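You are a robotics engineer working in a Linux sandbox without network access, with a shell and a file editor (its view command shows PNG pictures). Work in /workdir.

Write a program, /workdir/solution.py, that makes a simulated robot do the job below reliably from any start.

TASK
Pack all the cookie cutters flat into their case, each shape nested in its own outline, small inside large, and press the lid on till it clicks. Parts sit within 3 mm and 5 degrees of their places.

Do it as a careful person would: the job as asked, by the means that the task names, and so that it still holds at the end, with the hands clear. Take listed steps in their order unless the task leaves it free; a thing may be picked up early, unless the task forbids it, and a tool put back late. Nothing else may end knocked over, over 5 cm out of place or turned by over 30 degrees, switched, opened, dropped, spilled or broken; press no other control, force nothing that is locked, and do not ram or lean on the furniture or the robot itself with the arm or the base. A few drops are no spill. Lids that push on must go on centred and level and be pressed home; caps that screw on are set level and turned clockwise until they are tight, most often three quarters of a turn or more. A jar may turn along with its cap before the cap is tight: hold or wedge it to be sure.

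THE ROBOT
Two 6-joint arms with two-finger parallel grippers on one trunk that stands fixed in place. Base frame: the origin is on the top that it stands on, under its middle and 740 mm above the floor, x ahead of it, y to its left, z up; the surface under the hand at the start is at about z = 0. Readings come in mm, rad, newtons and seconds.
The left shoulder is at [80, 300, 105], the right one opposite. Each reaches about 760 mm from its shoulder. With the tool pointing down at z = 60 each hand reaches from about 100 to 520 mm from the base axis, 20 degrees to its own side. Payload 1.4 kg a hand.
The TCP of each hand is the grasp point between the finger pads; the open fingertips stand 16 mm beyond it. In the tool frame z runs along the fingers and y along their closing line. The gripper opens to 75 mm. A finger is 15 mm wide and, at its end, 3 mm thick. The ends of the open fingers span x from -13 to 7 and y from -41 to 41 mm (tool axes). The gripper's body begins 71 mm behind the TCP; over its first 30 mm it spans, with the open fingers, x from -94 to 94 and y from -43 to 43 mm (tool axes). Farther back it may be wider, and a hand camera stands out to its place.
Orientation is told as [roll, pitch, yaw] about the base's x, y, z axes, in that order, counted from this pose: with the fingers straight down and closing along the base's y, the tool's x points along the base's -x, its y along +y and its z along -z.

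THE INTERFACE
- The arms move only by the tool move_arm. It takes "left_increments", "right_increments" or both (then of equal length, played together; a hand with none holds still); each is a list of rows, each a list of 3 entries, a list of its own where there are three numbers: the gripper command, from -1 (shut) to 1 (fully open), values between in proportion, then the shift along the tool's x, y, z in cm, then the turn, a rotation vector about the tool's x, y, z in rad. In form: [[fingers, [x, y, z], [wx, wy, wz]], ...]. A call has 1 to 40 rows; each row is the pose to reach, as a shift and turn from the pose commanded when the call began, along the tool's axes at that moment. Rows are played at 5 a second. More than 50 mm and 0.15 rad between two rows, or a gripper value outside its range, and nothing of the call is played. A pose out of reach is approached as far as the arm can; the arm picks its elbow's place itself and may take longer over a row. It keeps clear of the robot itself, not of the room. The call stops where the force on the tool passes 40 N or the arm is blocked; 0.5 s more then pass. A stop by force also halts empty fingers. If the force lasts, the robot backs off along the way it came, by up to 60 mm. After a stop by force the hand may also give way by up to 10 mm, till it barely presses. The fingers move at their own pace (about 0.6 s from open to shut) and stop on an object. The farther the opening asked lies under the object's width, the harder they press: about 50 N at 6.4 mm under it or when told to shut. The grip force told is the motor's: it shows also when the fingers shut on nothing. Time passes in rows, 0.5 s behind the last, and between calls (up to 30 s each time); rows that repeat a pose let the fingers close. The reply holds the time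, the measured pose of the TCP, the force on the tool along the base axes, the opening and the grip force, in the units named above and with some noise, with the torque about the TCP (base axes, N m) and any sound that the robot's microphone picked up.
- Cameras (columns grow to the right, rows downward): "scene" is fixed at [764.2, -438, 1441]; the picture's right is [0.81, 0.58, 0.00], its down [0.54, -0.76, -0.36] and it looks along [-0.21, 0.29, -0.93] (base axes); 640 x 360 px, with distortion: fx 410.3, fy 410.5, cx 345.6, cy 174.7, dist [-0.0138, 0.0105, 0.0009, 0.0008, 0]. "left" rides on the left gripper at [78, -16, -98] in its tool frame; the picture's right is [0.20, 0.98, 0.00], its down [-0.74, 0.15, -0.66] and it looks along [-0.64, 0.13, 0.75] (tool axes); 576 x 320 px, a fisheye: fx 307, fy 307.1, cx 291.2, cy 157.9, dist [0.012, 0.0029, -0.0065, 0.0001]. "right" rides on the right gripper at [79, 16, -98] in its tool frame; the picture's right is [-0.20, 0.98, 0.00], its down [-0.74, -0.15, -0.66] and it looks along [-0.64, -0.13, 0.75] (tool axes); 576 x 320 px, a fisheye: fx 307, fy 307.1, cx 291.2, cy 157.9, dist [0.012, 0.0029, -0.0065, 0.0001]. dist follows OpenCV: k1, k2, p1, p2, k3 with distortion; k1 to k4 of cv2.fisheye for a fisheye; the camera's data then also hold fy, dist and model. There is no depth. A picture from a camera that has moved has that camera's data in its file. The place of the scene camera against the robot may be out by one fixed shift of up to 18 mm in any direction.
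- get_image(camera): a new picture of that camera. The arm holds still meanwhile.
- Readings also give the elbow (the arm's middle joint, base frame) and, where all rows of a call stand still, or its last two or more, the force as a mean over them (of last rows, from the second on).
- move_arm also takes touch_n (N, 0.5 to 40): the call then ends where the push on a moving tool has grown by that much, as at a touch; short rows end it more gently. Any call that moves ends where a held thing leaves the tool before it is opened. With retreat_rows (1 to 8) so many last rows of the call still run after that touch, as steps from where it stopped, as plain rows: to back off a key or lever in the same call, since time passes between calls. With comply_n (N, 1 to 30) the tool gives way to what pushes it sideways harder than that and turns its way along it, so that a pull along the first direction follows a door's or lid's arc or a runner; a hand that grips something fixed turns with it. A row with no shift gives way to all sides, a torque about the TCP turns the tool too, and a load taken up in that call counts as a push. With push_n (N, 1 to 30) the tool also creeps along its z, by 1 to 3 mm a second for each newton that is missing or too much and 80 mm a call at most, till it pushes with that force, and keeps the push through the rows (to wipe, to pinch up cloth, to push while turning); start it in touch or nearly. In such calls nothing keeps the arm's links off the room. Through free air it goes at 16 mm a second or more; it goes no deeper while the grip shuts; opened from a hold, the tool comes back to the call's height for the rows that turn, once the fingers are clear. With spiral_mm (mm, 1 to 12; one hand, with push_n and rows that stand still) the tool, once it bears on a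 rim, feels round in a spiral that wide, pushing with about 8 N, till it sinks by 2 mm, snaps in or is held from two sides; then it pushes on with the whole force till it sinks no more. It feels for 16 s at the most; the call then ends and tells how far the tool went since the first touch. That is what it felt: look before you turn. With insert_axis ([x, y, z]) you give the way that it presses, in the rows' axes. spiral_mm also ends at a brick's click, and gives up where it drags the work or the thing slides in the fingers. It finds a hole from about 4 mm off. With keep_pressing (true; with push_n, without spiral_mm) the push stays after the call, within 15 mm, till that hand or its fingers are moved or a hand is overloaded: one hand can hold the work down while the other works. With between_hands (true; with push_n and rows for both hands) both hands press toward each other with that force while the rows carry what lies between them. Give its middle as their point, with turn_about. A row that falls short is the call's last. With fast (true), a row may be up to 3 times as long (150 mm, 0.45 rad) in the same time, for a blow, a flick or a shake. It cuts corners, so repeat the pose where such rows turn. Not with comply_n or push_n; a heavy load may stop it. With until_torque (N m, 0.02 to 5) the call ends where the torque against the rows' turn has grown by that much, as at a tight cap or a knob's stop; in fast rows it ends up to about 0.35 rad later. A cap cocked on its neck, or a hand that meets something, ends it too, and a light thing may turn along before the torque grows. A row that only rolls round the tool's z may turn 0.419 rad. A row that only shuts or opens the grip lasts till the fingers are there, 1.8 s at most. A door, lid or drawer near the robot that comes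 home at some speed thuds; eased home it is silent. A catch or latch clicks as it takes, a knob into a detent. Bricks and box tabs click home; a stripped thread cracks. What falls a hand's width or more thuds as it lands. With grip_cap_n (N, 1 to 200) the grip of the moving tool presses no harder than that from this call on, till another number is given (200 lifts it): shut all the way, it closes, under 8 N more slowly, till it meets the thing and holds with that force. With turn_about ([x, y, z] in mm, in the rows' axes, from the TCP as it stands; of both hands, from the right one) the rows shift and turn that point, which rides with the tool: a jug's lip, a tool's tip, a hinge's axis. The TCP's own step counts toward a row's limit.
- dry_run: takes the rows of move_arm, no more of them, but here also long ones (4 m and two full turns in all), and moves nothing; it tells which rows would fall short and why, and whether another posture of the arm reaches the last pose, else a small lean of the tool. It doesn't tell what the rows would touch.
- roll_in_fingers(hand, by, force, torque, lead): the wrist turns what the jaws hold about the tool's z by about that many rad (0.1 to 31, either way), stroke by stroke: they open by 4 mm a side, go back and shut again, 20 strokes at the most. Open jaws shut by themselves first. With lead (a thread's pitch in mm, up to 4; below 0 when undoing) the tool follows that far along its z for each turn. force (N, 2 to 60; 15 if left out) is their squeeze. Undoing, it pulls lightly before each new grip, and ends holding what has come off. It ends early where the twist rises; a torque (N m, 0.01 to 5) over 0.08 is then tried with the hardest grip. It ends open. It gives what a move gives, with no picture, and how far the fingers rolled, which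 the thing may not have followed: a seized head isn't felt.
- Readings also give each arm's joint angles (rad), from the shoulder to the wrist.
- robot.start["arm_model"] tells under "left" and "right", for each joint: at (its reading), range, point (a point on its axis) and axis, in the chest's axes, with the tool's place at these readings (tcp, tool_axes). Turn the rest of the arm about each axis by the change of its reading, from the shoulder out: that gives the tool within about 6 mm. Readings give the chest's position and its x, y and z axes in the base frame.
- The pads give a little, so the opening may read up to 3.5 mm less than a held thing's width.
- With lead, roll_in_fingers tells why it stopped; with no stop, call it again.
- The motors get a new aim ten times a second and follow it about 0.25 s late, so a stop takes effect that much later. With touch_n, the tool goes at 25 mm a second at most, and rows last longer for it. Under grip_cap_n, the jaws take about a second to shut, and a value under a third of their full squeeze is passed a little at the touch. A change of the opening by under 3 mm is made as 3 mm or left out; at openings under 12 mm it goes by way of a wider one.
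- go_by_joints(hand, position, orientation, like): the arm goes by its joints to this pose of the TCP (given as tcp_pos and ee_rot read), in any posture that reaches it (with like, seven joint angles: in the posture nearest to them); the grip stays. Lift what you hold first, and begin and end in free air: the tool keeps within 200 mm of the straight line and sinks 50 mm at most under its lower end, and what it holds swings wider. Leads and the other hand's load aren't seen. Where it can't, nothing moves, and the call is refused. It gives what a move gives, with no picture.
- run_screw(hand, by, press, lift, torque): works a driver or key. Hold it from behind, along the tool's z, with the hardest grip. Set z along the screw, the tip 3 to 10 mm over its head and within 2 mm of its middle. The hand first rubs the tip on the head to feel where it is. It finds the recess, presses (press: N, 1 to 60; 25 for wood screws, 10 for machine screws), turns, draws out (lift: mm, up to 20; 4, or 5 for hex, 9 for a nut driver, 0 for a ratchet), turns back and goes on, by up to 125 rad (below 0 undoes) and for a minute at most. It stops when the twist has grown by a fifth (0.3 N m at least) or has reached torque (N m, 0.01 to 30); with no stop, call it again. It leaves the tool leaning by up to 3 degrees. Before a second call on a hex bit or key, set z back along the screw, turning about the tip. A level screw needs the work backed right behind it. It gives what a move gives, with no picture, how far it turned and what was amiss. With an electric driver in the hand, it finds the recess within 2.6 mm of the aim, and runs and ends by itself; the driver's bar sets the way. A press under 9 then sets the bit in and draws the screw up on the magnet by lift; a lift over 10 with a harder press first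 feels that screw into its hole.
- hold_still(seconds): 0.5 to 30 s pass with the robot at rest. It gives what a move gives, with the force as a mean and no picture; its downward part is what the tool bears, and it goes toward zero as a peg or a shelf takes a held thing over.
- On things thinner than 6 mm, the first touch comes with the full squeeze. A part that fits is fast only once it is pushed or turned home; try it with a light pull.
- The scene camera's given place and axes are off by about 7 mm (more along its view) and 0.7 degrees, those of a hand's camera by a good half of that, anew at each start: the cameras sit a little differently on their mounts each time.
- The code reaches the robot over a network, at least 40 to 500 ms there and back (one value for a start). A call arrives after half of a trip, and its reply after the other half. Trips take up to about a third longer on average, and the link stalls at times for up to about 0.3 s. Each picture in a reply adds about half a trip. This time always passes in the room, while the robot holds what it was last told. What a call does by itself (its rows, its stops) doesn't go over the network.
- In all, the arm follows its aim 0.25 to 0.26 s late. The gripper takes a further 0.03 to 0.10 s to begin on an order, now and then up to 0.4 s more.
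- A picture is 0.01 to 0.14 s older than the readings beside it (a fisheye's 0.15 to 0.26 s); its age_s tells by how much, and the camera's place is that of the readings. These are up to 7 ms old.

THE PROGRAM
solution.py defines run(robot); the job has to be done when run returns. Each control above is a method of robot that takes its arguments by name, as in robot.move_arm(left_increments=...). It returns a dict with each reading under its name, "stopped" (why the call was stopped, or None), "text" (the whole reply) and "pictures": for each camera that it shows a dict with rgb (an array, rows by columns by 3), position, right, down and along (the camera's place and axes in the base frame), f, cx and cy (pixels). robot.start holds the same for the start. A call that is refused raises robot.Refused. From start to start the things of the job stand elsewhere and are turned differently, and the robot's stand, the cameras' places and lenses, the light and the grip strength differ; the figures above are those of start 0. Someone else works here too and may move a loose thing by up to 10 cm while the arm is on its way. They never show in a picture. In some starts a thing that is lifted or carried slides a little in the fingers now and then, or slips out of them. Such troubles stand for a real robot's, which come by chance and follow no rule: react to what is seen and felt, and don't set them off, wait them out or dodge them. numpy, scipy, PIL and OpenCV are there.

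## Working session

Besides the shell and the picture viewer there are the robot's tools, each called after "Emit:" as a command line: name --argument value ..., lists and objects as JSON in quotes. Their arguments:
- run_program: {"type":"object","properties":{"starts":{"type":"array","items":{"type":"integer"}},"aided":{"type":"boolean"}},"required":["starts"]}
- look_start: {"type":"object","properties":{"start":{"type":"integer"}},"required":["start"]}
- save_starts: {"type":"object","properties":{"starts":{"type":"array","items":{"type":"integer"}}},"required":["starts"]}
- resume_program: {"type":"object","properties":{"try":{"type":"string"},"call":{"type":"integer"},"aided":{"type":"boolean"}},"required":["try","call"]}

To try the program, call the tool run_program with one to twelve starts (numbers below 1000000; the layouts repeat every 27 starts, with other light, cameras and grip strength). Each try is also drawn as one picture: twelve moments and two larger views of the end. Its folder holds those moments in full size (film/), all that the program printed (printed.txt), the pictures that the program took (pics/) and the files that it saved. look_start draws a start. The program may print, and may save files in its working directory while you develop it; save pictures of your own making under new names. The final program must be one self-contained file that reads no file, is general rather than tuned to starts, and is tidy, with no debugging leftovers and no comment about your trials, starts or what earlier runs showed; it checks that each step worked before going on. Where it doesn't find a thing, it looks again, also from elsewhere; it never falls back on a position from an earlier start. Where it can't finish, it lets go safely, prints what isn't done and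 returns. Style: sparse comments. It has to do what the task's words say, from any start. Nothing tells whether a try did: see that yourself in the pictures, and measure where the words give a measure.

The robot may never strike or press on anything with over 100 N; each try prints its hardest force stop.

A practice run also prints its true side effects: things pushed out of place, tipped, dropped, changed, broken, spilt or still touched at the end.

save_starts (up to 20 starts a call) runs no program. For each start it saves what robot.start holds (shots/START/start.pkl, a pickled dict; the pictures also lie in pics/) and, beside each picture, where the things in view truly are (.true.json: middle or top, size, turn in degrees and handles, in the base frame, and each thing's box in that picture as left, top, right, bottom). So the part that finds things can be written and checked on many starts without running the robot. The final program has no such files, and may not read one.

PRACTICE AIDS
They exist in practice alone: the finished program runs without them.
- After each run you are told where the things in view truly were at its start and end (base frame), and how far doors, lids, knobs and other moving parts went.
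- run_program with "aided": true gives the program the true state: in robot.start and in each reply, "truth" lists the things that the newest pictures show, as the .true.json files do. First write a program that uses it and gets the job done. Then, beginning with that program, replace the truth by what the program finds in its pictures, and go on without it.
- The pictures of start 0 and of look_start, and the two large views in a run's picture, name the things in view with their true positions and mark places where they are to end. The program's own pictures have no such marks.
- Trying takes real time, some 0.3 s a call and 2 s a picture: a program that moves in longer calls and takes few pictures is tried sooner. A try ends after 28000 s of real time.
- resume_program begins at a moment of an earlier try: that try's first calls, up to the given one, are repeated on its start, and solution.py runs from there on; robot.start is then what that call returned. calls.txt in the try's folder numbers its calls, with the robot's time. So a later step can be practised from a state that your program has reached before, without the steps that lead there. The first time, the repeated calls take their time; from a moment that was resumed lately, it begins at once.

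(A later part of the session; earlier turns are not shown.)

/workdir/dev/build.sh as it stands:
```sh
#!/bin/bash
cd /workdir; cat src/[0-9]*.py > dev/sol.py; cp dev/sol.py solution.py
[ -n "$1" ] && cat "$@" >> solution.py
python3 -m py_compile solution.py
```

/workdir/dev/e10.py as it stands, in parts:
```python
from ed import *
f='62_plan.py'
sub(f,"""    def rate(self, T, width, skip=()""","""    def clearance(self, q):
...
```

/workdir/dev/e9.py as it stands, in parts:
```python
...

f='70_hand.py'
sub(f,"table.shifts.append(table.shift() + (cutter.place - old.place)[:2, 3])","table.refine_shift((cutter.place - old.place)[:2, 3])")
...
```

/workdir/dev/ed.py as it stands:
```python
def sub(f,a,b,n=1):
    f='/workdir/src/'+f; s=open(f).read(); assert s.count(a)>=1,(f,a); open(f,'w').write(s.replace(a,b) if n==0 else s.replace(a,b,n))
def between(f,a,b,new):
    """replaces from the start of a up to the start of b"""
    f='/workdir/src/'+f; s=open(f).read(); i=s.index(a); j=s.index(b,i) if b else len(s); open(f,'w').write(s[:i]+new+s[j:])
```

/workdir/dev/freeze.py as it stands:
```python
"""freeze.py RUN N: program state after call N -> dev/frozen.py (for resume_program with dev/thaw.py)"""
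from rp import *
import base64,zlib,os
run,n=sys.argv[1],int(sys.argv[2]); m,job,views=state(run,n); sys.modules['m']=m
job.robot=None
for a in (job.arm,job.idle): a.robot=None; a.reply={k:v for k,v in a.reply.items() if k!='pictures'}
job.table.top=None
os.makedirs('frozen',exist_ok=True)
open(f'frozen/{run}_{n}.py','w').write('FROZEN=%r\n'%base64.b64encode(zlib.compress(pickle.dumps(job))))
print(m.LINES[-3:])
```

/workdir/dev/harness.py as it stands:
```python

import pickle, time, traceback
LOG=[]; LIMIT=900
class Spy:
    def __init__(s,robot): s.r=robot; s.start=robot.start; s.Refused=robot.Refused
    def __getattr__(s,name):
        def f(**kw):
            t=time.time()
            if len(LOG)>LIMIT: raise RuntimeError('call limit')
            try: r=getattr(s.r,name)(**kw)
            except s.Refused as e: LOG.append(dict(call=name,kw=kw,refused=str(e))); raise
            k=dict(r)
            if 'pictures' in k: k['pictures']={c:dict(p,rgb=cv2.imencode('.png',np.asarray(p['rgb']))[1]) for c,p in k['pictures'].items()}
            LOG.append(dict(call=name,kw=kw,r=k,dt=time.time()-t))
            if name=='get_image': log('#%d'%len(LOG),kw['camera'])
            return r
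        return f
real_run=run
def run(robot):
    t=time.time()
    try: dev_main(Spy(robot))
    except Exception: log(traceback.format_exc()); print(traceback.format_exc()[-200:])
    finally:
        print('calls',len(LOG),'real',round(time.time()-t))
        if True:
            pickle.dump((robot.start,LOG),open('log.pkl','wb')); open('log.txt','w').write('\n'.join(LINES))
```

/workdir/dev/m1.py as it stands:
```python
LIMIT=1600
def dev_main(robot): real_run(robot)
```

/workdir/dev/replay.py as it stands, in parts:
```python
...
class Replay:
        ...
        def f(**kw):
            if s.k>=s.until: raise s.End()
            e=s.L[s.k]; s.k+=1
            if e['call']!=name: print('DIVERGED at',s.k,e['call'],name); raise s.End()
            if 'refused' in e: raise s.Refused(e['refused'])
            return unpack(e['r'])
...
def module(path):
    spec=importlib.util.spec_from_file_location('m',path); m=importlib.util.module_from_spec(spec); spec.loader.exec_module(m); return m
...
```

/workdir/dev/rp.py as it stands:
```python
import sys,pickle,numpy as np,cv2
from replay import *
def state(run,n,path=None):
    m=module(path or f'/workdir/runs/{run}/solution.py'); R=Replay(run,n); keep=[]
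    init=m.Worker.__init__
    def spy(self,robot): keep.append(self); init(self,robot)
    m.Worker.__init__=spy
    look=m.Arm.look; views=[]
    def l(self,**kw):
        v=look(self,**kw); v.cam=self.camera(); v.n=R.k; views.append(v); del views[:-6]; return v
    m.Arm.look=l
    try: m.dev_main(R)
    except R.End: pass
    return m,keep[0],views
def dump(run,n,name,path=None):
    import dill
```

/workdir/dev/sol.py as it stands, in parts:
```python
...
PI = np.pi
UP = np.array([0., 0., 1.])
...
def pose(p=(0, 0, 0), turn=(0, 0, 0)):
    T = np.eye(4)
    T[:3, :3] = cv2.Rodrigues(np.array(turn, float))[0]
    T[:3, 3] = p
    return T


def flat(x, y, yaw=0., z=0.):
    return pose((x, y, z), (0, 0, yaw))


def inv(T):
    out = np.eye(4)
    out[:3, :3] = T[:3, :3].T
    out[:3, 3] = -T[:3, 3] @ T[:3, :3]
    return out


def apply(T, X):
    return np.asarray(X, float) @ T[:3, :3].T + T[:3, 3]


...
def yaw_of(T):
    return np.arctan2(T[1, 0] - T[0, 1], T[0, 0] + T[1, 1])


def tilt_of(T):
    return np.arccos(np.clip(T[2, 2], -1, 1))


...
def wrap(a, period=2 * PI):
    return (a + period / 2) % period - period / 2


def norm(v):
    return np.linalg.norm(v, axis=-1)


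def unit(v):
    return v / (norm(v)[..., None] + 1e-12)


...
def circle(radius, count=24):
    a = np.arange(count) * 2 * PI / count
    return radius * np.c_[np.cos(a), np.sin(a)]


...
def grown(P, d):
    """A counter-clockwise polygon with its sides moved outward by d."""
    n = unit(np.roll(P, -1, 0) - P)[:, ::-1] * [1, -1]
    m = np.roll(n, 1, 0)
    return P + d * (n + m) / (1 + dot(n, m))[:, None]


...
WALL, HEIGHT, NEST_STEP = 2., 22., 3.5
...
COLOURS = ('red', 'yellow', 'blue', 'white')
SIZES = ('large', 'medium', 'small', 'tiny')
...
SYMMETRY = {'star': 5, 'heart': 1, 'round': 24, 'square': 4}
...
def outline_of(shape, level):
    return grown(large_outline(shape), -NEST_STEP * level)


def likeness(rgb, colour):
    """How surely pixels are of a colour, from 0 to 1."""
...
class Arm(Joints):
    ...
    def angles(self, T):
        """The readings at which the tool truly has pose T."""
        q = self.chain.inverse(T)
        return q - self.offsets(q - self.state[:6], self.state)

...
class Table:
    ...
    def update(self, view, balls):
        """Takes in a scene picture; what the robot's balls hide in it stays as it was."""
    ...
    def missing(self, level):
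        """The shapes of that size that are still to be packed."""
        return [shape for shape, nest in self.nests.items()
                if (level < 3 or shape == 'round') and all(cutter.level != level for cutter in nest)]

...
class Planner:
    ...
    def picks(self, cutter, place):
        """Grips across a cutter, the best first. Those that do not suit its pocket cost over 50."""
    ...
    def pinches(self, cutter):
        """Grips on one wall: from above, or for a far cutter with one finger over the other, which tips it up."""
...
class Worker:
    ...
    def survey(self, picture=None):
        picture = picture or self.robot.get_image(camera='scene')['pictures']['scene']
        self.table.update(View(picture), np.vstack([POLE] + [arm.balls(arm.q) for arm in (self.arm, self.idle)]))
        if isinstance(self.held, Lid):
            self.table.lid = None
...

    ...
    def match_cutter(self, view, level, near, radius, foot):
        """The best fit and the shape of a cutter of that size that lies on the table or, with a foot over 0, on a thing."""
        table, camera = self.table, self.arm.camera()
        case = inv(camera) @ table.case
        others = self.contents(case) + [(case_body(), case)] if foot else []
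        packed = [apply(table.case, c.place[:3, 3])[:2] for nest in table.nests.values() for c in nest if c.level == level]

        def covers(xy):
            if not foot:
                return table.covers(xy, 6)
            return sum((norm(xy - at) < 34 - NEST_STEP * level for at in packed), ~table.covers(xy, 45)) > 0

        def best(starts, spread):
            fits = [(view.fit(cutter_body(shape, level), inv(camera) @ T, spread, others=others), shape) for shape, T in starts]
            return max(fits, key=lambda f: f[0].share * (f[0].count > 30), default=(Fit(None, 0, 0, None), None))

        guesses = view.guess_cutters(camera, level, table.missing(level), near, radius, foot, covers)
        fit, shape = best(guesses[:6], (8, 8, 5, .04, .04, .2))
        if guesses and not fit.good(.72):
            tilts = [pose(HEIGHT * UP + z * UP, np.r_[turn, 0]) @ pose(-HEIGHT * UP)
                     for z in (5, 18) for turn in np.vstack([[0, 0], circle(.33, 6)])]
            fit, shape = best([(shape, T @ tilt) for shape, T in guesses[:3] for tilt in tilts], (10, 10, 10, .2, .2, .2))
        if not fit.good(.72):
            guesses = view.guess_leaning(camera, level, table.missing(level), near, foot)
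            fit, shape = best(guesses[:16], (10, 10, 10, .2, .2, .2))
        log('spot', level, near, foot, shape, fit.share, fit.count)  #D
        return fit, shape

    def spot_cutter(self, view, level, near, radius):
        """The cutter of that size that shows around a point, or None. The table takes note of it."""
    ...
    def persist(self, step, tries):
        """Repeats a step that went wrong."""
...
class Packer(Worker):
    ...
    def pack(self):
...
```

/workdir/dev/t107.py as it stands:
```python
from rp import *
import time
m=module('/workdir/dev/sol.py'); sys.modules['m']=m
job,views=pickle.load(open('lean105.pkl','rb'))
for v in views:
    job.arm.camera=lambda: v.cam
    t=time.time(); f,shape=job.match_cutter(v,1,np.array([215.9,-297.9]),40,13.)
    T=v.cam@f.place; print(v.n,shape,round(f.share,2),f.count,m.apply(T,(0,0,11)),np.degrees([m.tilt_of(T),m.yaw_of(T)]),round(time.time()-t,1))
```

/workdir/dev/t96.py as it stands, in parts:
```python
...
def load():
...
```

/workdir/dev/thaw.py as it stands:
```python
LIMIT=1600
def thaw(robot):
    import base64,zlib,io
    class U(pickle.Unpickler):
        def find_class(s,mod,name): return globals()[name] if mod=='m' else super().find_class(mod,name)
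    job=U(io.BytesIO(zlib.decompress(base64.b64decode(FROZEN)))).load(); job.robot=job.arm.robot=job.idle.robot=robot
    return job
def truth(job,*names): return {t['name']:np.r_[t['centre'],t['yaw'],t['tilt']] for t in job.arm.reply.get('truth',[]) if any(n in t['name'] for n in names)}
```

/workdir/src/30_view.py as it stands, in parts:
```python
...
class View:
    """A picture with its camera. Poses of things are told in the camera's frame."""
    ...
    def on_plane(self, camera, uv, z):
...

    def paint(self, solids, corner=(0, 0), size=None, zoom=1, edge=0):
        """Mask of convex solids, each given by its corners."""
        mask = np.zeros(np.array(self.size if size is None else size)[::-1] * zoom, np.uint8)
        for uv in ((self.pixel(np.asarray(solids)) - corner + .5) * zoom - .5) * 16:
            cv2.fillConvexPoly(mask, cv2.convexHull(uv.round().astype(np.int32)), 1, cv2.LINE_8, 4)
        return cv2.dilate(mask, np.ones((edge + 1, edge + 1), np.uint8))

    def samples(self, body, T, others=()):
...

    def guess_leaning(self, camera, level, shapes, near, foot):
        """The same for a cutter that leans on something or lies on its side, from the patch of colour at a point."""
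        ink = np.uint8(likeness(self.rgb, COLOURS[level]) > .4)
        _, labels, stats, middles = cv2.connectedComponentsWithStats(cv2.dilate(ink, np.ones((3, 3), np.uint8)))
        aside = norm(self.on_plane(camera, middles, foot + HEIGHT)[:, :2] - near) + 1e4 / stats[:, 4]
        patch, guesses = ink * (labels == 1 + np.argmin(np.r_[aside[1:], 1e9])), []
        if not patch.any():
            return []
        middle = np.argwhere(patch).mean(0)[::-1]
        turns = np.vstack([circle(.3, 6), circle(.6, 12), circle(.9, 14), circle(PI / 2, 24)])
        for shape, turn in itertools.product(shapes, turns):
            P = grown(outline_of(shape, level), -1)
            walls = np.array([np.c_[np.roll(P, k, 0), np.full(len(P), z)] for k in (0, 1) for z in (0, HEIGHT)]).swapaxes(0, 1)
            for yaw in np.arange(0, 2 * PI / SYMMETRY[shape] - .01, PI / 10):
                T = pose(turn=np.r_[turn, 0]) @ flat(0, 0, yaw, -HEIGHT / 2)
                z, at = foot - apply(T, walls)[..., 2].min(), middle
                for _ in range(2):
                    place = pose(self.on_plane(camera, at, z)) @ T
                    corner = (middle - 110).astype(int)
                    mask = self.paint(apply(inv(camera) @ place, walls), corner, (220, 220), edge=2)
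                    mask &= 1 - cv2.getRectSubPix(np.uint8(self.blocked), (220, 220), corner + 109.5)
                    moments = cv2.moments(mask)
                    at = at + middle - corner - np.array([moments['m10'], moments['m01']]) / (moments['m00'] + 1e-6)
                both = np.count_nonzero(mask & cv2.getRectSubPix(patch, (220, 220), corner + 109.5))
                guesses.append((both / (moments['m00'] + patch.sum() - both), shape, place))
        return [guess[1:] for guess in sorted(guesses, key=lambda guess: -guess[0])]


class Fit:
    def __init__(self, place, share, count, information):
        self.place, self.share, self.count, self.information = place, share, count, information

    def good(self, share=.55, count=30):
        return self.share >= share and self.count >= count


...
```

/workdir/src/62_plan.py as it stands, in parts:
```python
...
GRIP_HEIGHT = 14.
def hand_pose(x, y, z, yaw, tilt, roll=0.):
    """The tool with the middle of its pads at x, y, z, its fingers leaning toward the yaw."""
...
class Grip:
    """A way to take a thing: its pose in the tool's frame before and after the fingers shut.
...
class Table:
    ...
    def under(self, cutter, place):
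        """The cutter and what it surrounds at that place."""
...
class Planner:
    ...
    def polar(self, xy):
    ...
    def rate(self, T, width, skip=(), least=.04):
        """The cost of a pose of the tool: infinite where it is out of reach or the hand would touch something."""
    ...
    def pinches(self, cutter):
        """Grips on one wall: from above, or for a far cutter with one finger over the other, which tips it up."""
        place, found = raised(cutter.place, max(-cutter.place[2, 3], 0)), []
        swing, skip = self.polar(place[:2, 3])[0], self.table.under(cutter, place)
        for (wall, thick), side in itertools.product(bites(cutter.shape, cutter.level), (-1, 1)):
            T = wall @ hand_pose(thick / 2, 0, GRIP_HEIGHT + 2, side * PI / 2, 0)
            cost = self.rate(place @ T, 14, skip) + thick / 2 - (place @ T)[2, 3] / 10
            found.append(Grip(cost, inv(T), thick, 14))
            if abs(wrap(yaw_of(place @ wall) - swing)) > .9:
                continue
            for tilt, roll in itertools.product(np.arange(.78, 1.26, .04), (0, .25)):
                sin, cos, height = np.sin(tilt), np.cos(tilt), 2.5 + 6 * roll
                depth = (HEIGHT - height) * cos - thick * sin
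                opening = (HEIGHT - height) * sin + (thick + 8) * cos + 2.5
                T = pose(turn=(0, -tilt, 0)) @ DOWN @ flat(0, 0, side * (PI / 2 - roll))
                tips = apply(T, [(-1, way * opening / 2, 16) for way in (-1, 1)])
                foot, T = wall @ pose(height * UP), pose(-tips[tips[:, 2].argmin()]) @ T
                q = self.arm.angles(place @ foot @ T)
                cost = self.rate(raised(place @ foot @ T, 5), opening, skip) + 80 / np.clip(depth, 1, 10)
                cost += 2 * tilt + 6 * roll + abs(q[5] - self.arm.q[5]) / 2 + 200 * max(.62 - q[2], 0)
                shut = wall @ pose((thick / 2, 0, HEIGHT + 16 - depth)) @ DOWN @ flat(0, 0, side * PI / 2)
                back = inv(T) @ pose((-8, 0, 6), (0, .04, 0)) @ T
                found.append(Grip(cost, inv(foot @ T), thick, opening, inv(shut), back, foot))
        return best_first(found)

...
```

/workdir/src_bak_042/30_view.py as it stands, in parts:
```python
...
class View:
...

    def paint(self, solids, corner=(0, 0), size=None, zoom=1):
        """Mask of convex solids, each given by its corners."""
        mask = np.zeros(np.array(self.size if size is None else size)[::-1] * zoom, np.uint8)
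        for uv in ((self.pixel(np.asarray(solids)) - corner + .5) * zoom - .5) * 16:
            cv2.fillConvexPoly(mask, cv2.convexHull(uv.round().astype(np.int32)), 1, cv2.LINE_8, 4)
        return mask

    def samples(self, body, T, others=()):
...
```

```bash
cd /workdir/dev && cat > /tmp/e3.py <<'E'
from ed import *
sub('30_view.py',"size=None, zoom=1, edge=0):","size=None, zoom=1):")
sub('30_view.py',"        return cv2.dilate(mask, np.ones((edge + 1, edge + 1), np.uint8))\n","        return mask\n")
between('30_view.py',"    def guess_leaning","\n\nclass Fit:",'''    def guess_leaning(self, camera, level, shapes, near, radius, foot):
        """The same for a cutter that leans on something or lies on its side, going by its patch of colour."""
        ink, clear = np.uint8(likeness(self.rgb, COLOURS[level]) > .4), np.uint8(self.blocked == 0)
        _, labels, stats, middles = cv2.connectedComponentsWithStats(cv2.dilate(ink, None))
        aside = norm(self.on_plane(camera, middles, foot + HEIGHT)[:, :2] - near) + 1e4 / stats[:, 4]
        aside[0] = radius + 30
        if not aside.argmin():
            return []
        patch, middle, guesses = ink * (labels == aside.argmin()), middles[aside.argmin()], []
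        turns = np.vstack([circle(.3, 6), circle(.6, 12), circle(.9, 14), circle(PI / 2, 24)])
        for shape, turn in itertools.product(shapes, turns):
            P = grown(outline_of(shape, level), -1)
            walls = np.stack([np.c_[np.roll(P, k, 0), np.full(len(P), z)] for k in (0, 1) for z in (0, HEIGHT)], 1)
            for yaw in np.arange(0, 2 * PI / SYMMETRY[shape] - .01, PI / 10):
                T = pose(turn=np.r_[turn, 0]) @ flat(0, 0, yaw, -HEIGHT / 2)
                z, at = foot - apply(T, walls)[..., 2].min(), middle
                for _ in range(2):
                    place = pose(self.on_plane(camera, at, z)) @ T
                    mask = cv2.dilate(self.paint(apply(inv(camera) @ place, walls)), None) & clear
                    sums = cv2.moments(mask)
                    at = at + middle - np.array([sums['m10'], sums['m01']]) / max(sums['m00'], 1)
                guesses.append((np.count_nonzero(mask & patch) / np.count_nonzero(mask | patch), shape, place))
        return [guess[1:] for guess in sorted(guesses, key=lambda guess: -guess[0])]
''')
sub('70_hand.py',"table.missing(level), near, foot)","table.missing(level), near, radius, foot)")
E
PYTHONPATH=. python3 /tmp/e3.py; ./build.sh; python3 t107.py; cat > t108.py <<'E'
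from rp import *
import time
m=module('/workdir/dev/sol.py'); sys.modules['m']=m
job,_=pickle.load(open('lean105.pkl','rb'))
job.table.nests={s:[] for s in m.POCKETS}
for d in pickle.load(open('lying.pkl','rb')):
    v=m.View.__new__(m.View); v.__dict__.update(d['view']); job.arm.camera=lambda: v.cam; job.table.case,job.table.lid=d['case'],d['lid']
    t=time.time(); f,shape=job.match_cutter(v,m.SIZES.index(d['name'].split()[0]),np.array(d['truth']['centre'][:2]),40,0.)
    if f.place is None: print(d['run'],d['n'],'none'); continue
    T=v.cam@f.place; print(d['run'],d['n'],d['name'],shape,round(f.share,2),f.count,m.apply(T,(0,0,11))-d['truth']['centre'],np.degrees([m.tilt_of(T),m.yaw_of(T)]),round(time.time()-t,1))
E
python3 t108.py
```

```text
816 heart 0.88 104 [ 201.2 -292.    33.1] [ 35.3 146.3] 2.7
820 heart 0.95 119 [ 200.7 -292.1   33.1] [ 35.2 146.7] 2.6
824 heart 0.97 114 [ 200.4 -292.2   33.8] [ 35.  146.3] 2.6
832 heart 0.83 91 [ 202.5 -291.2   33. ] [ 35.3 146.3] 2.6
836 heart 0.83 94 [ 202.4 -291.3   33.2] [ 35.2 146.3] 2.6
840 heart 0.97 118 [ 201.9 -291.9   33.3] [ 35.  146.4] 2.6
036_start38 59 large square square 1.0 90 [10.2  8.5  1.7] [90.  61.7] 2.9
036_start38 64 large square square 1.0 80 [9.2 8.7 2.4] [89.6 61.5] 2.8
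036_start38 69 large square square 0.99 89 [10.2  8.1  1.4] [90.3 61.9] 2.9
036_start38 74 large square square 1.0 92 [11.   9.7  2.1] [90.  61.8] 2.8
036_start57 53 large round round 0.93 136 [ 2.6 -3.8  2.8] [91.   7.4] 1.8
036_start57 57 large round round 0.77 61 [ 3.5 -4.   3.3] [ 86.7 -10.6] 1.8
036_start57 62 large round round 0.9 75 [ 4.4 -5.3  2.3] [90.   0.6] 2.8
036_start57 68 none
036_start57 101 small round round 0.91 39 [ 2.4 -3.5  2.5] [91.2 -6.1] 2.6
036_start57 105 small round round 0.93 39 [ 2.6 -3.5  2.3] [91.1 10.4] 2.6
036_start57 110 small round round 0.84 41 [ 5.3 -3.8  1.7] [89.9  1. ] 2.6
036_start103 64 medium star star 0.86 38 [-26.   -7.3   1.7] [ 90.  -19.2] 2.6
036_start103 69 medium star square 0.38 42 [-12.5  -4.5   5.7] [32.  31.4] 2.8
036_start103 74 medium star star 0.91 41 [-25.1  -7.4   1.6] [90.7 51.2] 2.5
036_start44 57 small round round 0.93 52 [ 8.1 -3.8  1.3] [90.9  5.7] 1.9
036_start44 61 small round round 0.86 48 [ 8.1 -3.8  1. ] [90.8  4.1] 1.9
036_start44 66 small round round 0.8 75 [12.  -6.7  0.6] [88.8  7.3] 2.5
036_start44 71 small round star 0.0 0 [ 22.4 -56.2  -8.3] [17.2  0. ] 1.5
```

```bash
cd /workdir/dev && cat > t109.py <<'E'
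from rp import *
import time
m=module('/workdir/dev/sol.py'); sys.modules['m']=m
job,views=pickle.load(open('lean105.pkl','rb')); v=views[-1]
c=job.spot_cutter(v,1,np.array([215.9,-297.9]),40); print(c,c.place[:3,3],[str(x) for x in job.table.loose])
for name,G in (('picks',job.plan.picks(c,c.place)),('pinches',job.plan.pinches(c))):
    print(name,len(G))
    for g in G[:5]:
        T=c.place@m.inv(g.open); print('  ',round(g.cost,1),round(m.tilt_of(T@m.DOWN),2),T[:3,3],job.arm.angles(T)*1000,g.opening)
E
python3 t109.py
```

```text
medium heart cutter [ 208.1 -293.    24.3] ['large red cutter', 'large heart cutter', 'medium yellow cutter', 'medium heart cutter']
picks 0
pinches 0
```

```bash
cd /workdir/dev && cat > /tmp/e4.py <<'E'
from ed import *
sub('62_plan.py','''            T = wall @ hand_pose(thick / 2, 0, GRIP_HEIGHT + 2, side * PI / 2, 0)
            cost = self.rate(place @ T, 14, skip) + thick / 2 - (place @ T)[2, 3] / 10
            found.append(Grip(cost, inv(T), thick, 14))
            if abs(wrap(yaw_of(place @ wall) - swing)) > .9:
''','''            for more_upright in np.arange(0, min(lean, .9) + .15, .3):
                turn, opening = more_upright * unit(np.cross(UP, (place @ wall)[2, :3])), 14 + 14 * more_upright
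                T, shut = (wall @ pose((thick / 2, 0, GRIP_HEIGHT + 2), w) @ hand_pose(0, 0, 0, side * PI / 2, 0)
                           for w in (turn, turn * [1, 0, 0]))
                cost = self.rate(place @ T, opening, skip) + thick / 2 - (place @ T)[2, 3] / 10 + 2 * more_upright
                found.append(Grip(cost, inv(T), thick, opening, inv(shut)))
            if abs(wrap(yaw_of(place @ wall) - swing)) > .9 or lean > .3:
''')
sub('62_plan.py',"""        swing, skip = self.polar(place[:2, 3])[0], self.table.under(cutter, place)
""","""        swing, lean, skip = self.polar(place[:2, 3])[0], tilt_of(place), self.table.under(cutter, place)
""")
E
PYTHONPATH=. python3 /tmp/e4.py; ./build.sh; python3 t109.py
```

```text
medium heart cutter [ 208.1 -293.    24.3] ['large red cutter', 'large heart cutter', 'medium yellow cutter', 'medium heart cutter']
picks 0
pinches 22
   -3.7 0.31 [ 207.  -285.3   56.4] [-189.3 -793.6 2607.2 1052.2    7.7 1228.2] 18.2
   -3.5 0.31 [ 208.7 -300.2   59.3] [-336.8 -785.6 2599.  1056.3  -37.3 1200. ] 18.2
   -3.4 0.01 [ 210.4 -285.9   57.2] [-183.5 -423.5 2428.5 1163.6   12.8 1233.2] 22.4
   -3.4 0.01 [ 211.2 -289.8   57.2] [  362.7  -465.8  2452.7  1183.2    18.6 -1362.2] 22.4
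   -3.3 0.31 [ 207.7 -289.2   56.8] [  607.5  -744.9  2624.2  1073.5   229.8 -1142. ] 18.2
```

```bash
cd /workdir/dev && python3 freeze.py 042_start105 828 | tail -1 | cut -c1-200; sed -n 827,829p ../runs/042_start105/calls.txt | cut -c1-150; cat > cont.py <<'E'
def dev_main(robot):
    job=thaw(robot); job.survey(); job.pack(); job.persist(job.close,12); print('done')
E
cd ..; dev/build.sh dev/harness.py dev/frozen/042_start105_828.py dev/thaw.py dev/cont.py; cp -r src src_bak_044
```

```text
['TROUBLE the medium heart cutter does not show in its pocket', 'follow [ 7.3 -5.2  6.  -6.1 -7.6 10.9] [ 1 -1 -1 -1 -1  1]', 'survey 0 0he 1 1 [15.1  0.7]']
827 916.3 s go_by_joints
828 916.4 s get_image
829 917.4 s dry_run
```

Emit:
resume_program --try "042_start105" --call 828 --aided true

```text
start 105: the program ran to its end; ended at 1267 s after 324 calls; force stops 0; side effects: none; picture: runs/045_start105/film.png
truly, at the start (base frame, mm): large star cutter middle [621.0, -307.0, 11.0], turned -180.0 degrees; medium star cutter middle [135.0, -499.0, 11.0], turned 20.0 degrees; small star cutter middle [235.0, -124.0, 11.0], turned 144.0 degrees; large heart cutter middle [426.0, -193.0, 11.0], turned -104.0 degrees; medium heart cutter middle [525.0, -469.0, 11.0], turned 101.0 degrees; small heart cutter middle [344.0, 29.0, 11.0], turned -8.0 degrees; large round cutter middle [152.0, -48.0, 11.0], turned -153.0 degrees; medium round cutter middle [449.0, -357.0, 11.0], turned -75.0 degrees; small round cutter middle [33.0, -461.0, 11.0], turned -99.0 degrees; tiny round cutter middle [443.0, -564.0, 11.0], turned -22.0 degrees; large square cutter middle [332.0, -78.0, 11.0], turned -125.0 degrees; medium square cutter middle [419.0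, -650.0, 11.0], turned 94.0 degrees; small square cutter middle [428.0, -482.0, 11.0], turned -41.0 degrees; cutter case lid middle [-115.0, -159.0, 21.0], turned 165.0 degrees; cookie cutter case middle [269.0, -297.0, 18.0], turned 135.0 degrees
truly, at the end (base frame, mm): small heart cutter middle [205.0, -297.0, 19.0], turned 135.0 degrees; cutter case lid middle [269.0, -297.0, 48.0], turned 45.0 degrees
done
calls 324 real 821
```

```bash
cd /workdir && cat dev/score.py | head -40; python3 dev/score.py 045_start105; grep "TROUBLE\|STOP\|^pick\|^take\|^aside\|passed\|CHECK\|inner" runs/045_start105/log.txt | cut -c1-150
```

```text
"""score.py RUN...: true offsets of the cutters (aided runs), last sight of each; bbox offsets taken out"""
import pickle,sys,numpy as np
sys.path.insert(0,'/workdir/dev')
from sol import outline_of,SIZES
P={'star':(-45,45),'heart':(45,45),'round':(-45,-45),'square':(45,-45)}; S={'star':72,'heart':360,'round':1e-9,'square':90}
def mid(sh,l):
    p=outline_of(sh,l); return (p.max(0)+p.min(0))/2
def R(a): a=np.radians(a); return np.array([[np.cos(a),-np.sin(a)],[np.sin(a),np.cos(a)]])
def offset(n,t,case):
    sh=n.split()[1]; l=SIZES.index(n.split()[0])
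    d=R(-case['yaw'])@(np.array(t['centre'][:2])-case['centre'][:2])-P[sh]-R(t['yaw']-case['yaw'])@mid(sh,l)
    return d,(t['yaw']-case['yaw']+S[sh]/2)%S[sh]-S[sh]/2,t['centre'][2],t['tilt']
if __name__=='__main__':
  for run in sys.argv[1:]:
    st,L=pickle.load(open(f'/workdir/runs/{run}/log.pkl','rb')); o={}; case=None
    for e in L:
        T={t['name']:t for t in e.get('r',{}).get('truth',[])}
        case=T.get('cookie cutter case',case)
        for n,t in T.items():
            if n.endswith('cutter') and case: o[n]=offset(n,t,case)
    print(run,'; '.join(f"{n[:2]}{n.split()[1][:2]} {np.hypot(*d):.1f}"+(f' {y:.0f}d' if abs(y)>1.5 else '')+(f' z{z} t{t}' if abs(z-19)>1 or t>1 else '') for n,(d,y,z,t) in sorted(o.items(),key=lambda k:k[0].split()[::-1])))
045_start105 lahe 0.6; mehe 0.4; smhe 1.0; laro 0.6; mero 0.4; smro 1.4; tiro 0.4; lasq 1.1; mesq 1.4; smsq 1.1; last 0.9; mest 1.8; smst 0.7
pick medium heart cutter [ 208.7 -292.6   24. ] cost -3.37 q [  367.9  -465.1  2454.4  1177.5    21.  -1353.8] tilt 0.60 22.40
take medium heart cutter 2.00 1.00 [-3.2 -1.1 -2.4]
aside [ 393.8 -118.3] 1 0.00 0.00
pick medium heart cutter [ 391.7 -116.9    0. ] cost 1.02 q [ 401.5  541.3 1532.5 1105.8   13.  1224.6] tilt 0.00 60.48
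take medium heart cutter 44.48 43.90 [-0.7 -0.4 -0.4]
passed 22.00 [ -0.4  -0.5  15.5  56.5 -31.3 -18.9]
passed 2.50 [  0.2   0.7   0.6  53.5 -37.1  -0.7]
CHECK medium heart cutter 0.93 0.92 [-0.5  0.6] [-0.6  0.7 -0.1 14.7  7.5]
  inner [0.6 0.  0.8 0.4]
pick large heart cutter [ 394.  -481.8    0. ] cost 1.73 q [ -387.6   497.4  1597.5  1080.4     5.6 -1134.4] tilt 0.00 67.48
take large heart cutter 51.48 50.90 [ 0.6  1.1 -0.5]
passed 22.00 [ -0.9  -0.4  16.   48.5 -45.   -6.1]
passed 5.00 [ -0.4  -0.6   0.9  53.1 -43.2 -15.8]
CHECK large heart cutter 0.73 0.71 [-0.4 -1.4] [ -0.5  -1.1   0.5 -11.1 -13.3]
  inner [0.7 0.  0.6 0.5 1.4 0.3]
pick large star cutter [ 629.4 -302.1    0. ] cost 5.93 q [ -15.8 1101.3  560.5 1089.    -0.1   23.6] tilt 0.42 69.37
take large star cutter 53.37 54.00 [ 3.   0.7 -0.4]
passed 22.00 [-0.3 -0.4 14.9 46.6  1.4  3.8]
passed 5.00 [  0.1  -0.2   4.  101.4   3.   10.8]
passed 5.00 [ -0.1   1.    3.9 106.1   1.9  16.2]
passed 5.00 [ -0.1  -0.3   4.2 109.   -1.4  12.5]
passed 5.00 [  0.    0.3   4.3 112.3  -2.5  19.8]
CHECK large star cutter 0.71 0.69 [-0.7  0.2] [-0.3  0.9  1.  23.8  5.8]
  inner [0.9 0.3 1.5 1.  0.7 0. ]
CHECK large star cutter 0.72 0.71 [-0.6 -0.5] [-0.5 -0.5  1.3 -6.2  1.2]
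  inner [0.8 0.1 1.6 0.9 0.8 0.6]
CHECK large heart cutter 0.73 0.71 [-0.2 -1.4] [-0.5 -0.7 -0.2 17.  -7.5]
  inner [0.6 0.1 0.4 0.3 1.4 0.3]
CHECK large round cutter 0.74 0.77 [0.6 0.5] [  0.9   1.    0.9 -19.6 -30.8]
  inner [0.6 0.  1.8 0.  0.8 0.  0.8 0. ]
CHECK large square cutter 0.85 0.86 [-0.8 -1. ] [ -1.1  -1.8  -0.8 -43.5 -21.3]
  inner [1.3 0.1 0.7 0.1 1.3 0.1]
pick lid [-108.5 -161.3    1.2] cost 0.26 q [2447.3    3.9 2141.  1009.2    4.3   38.1] tilt 0.00 60
take lid 32.40 31.00 [ 0.1  0.3 -1.1]
```

```bash
cd /workdir && dev/build.sh dev/harness.py dev/m1.py
```

```text
(no output)
```

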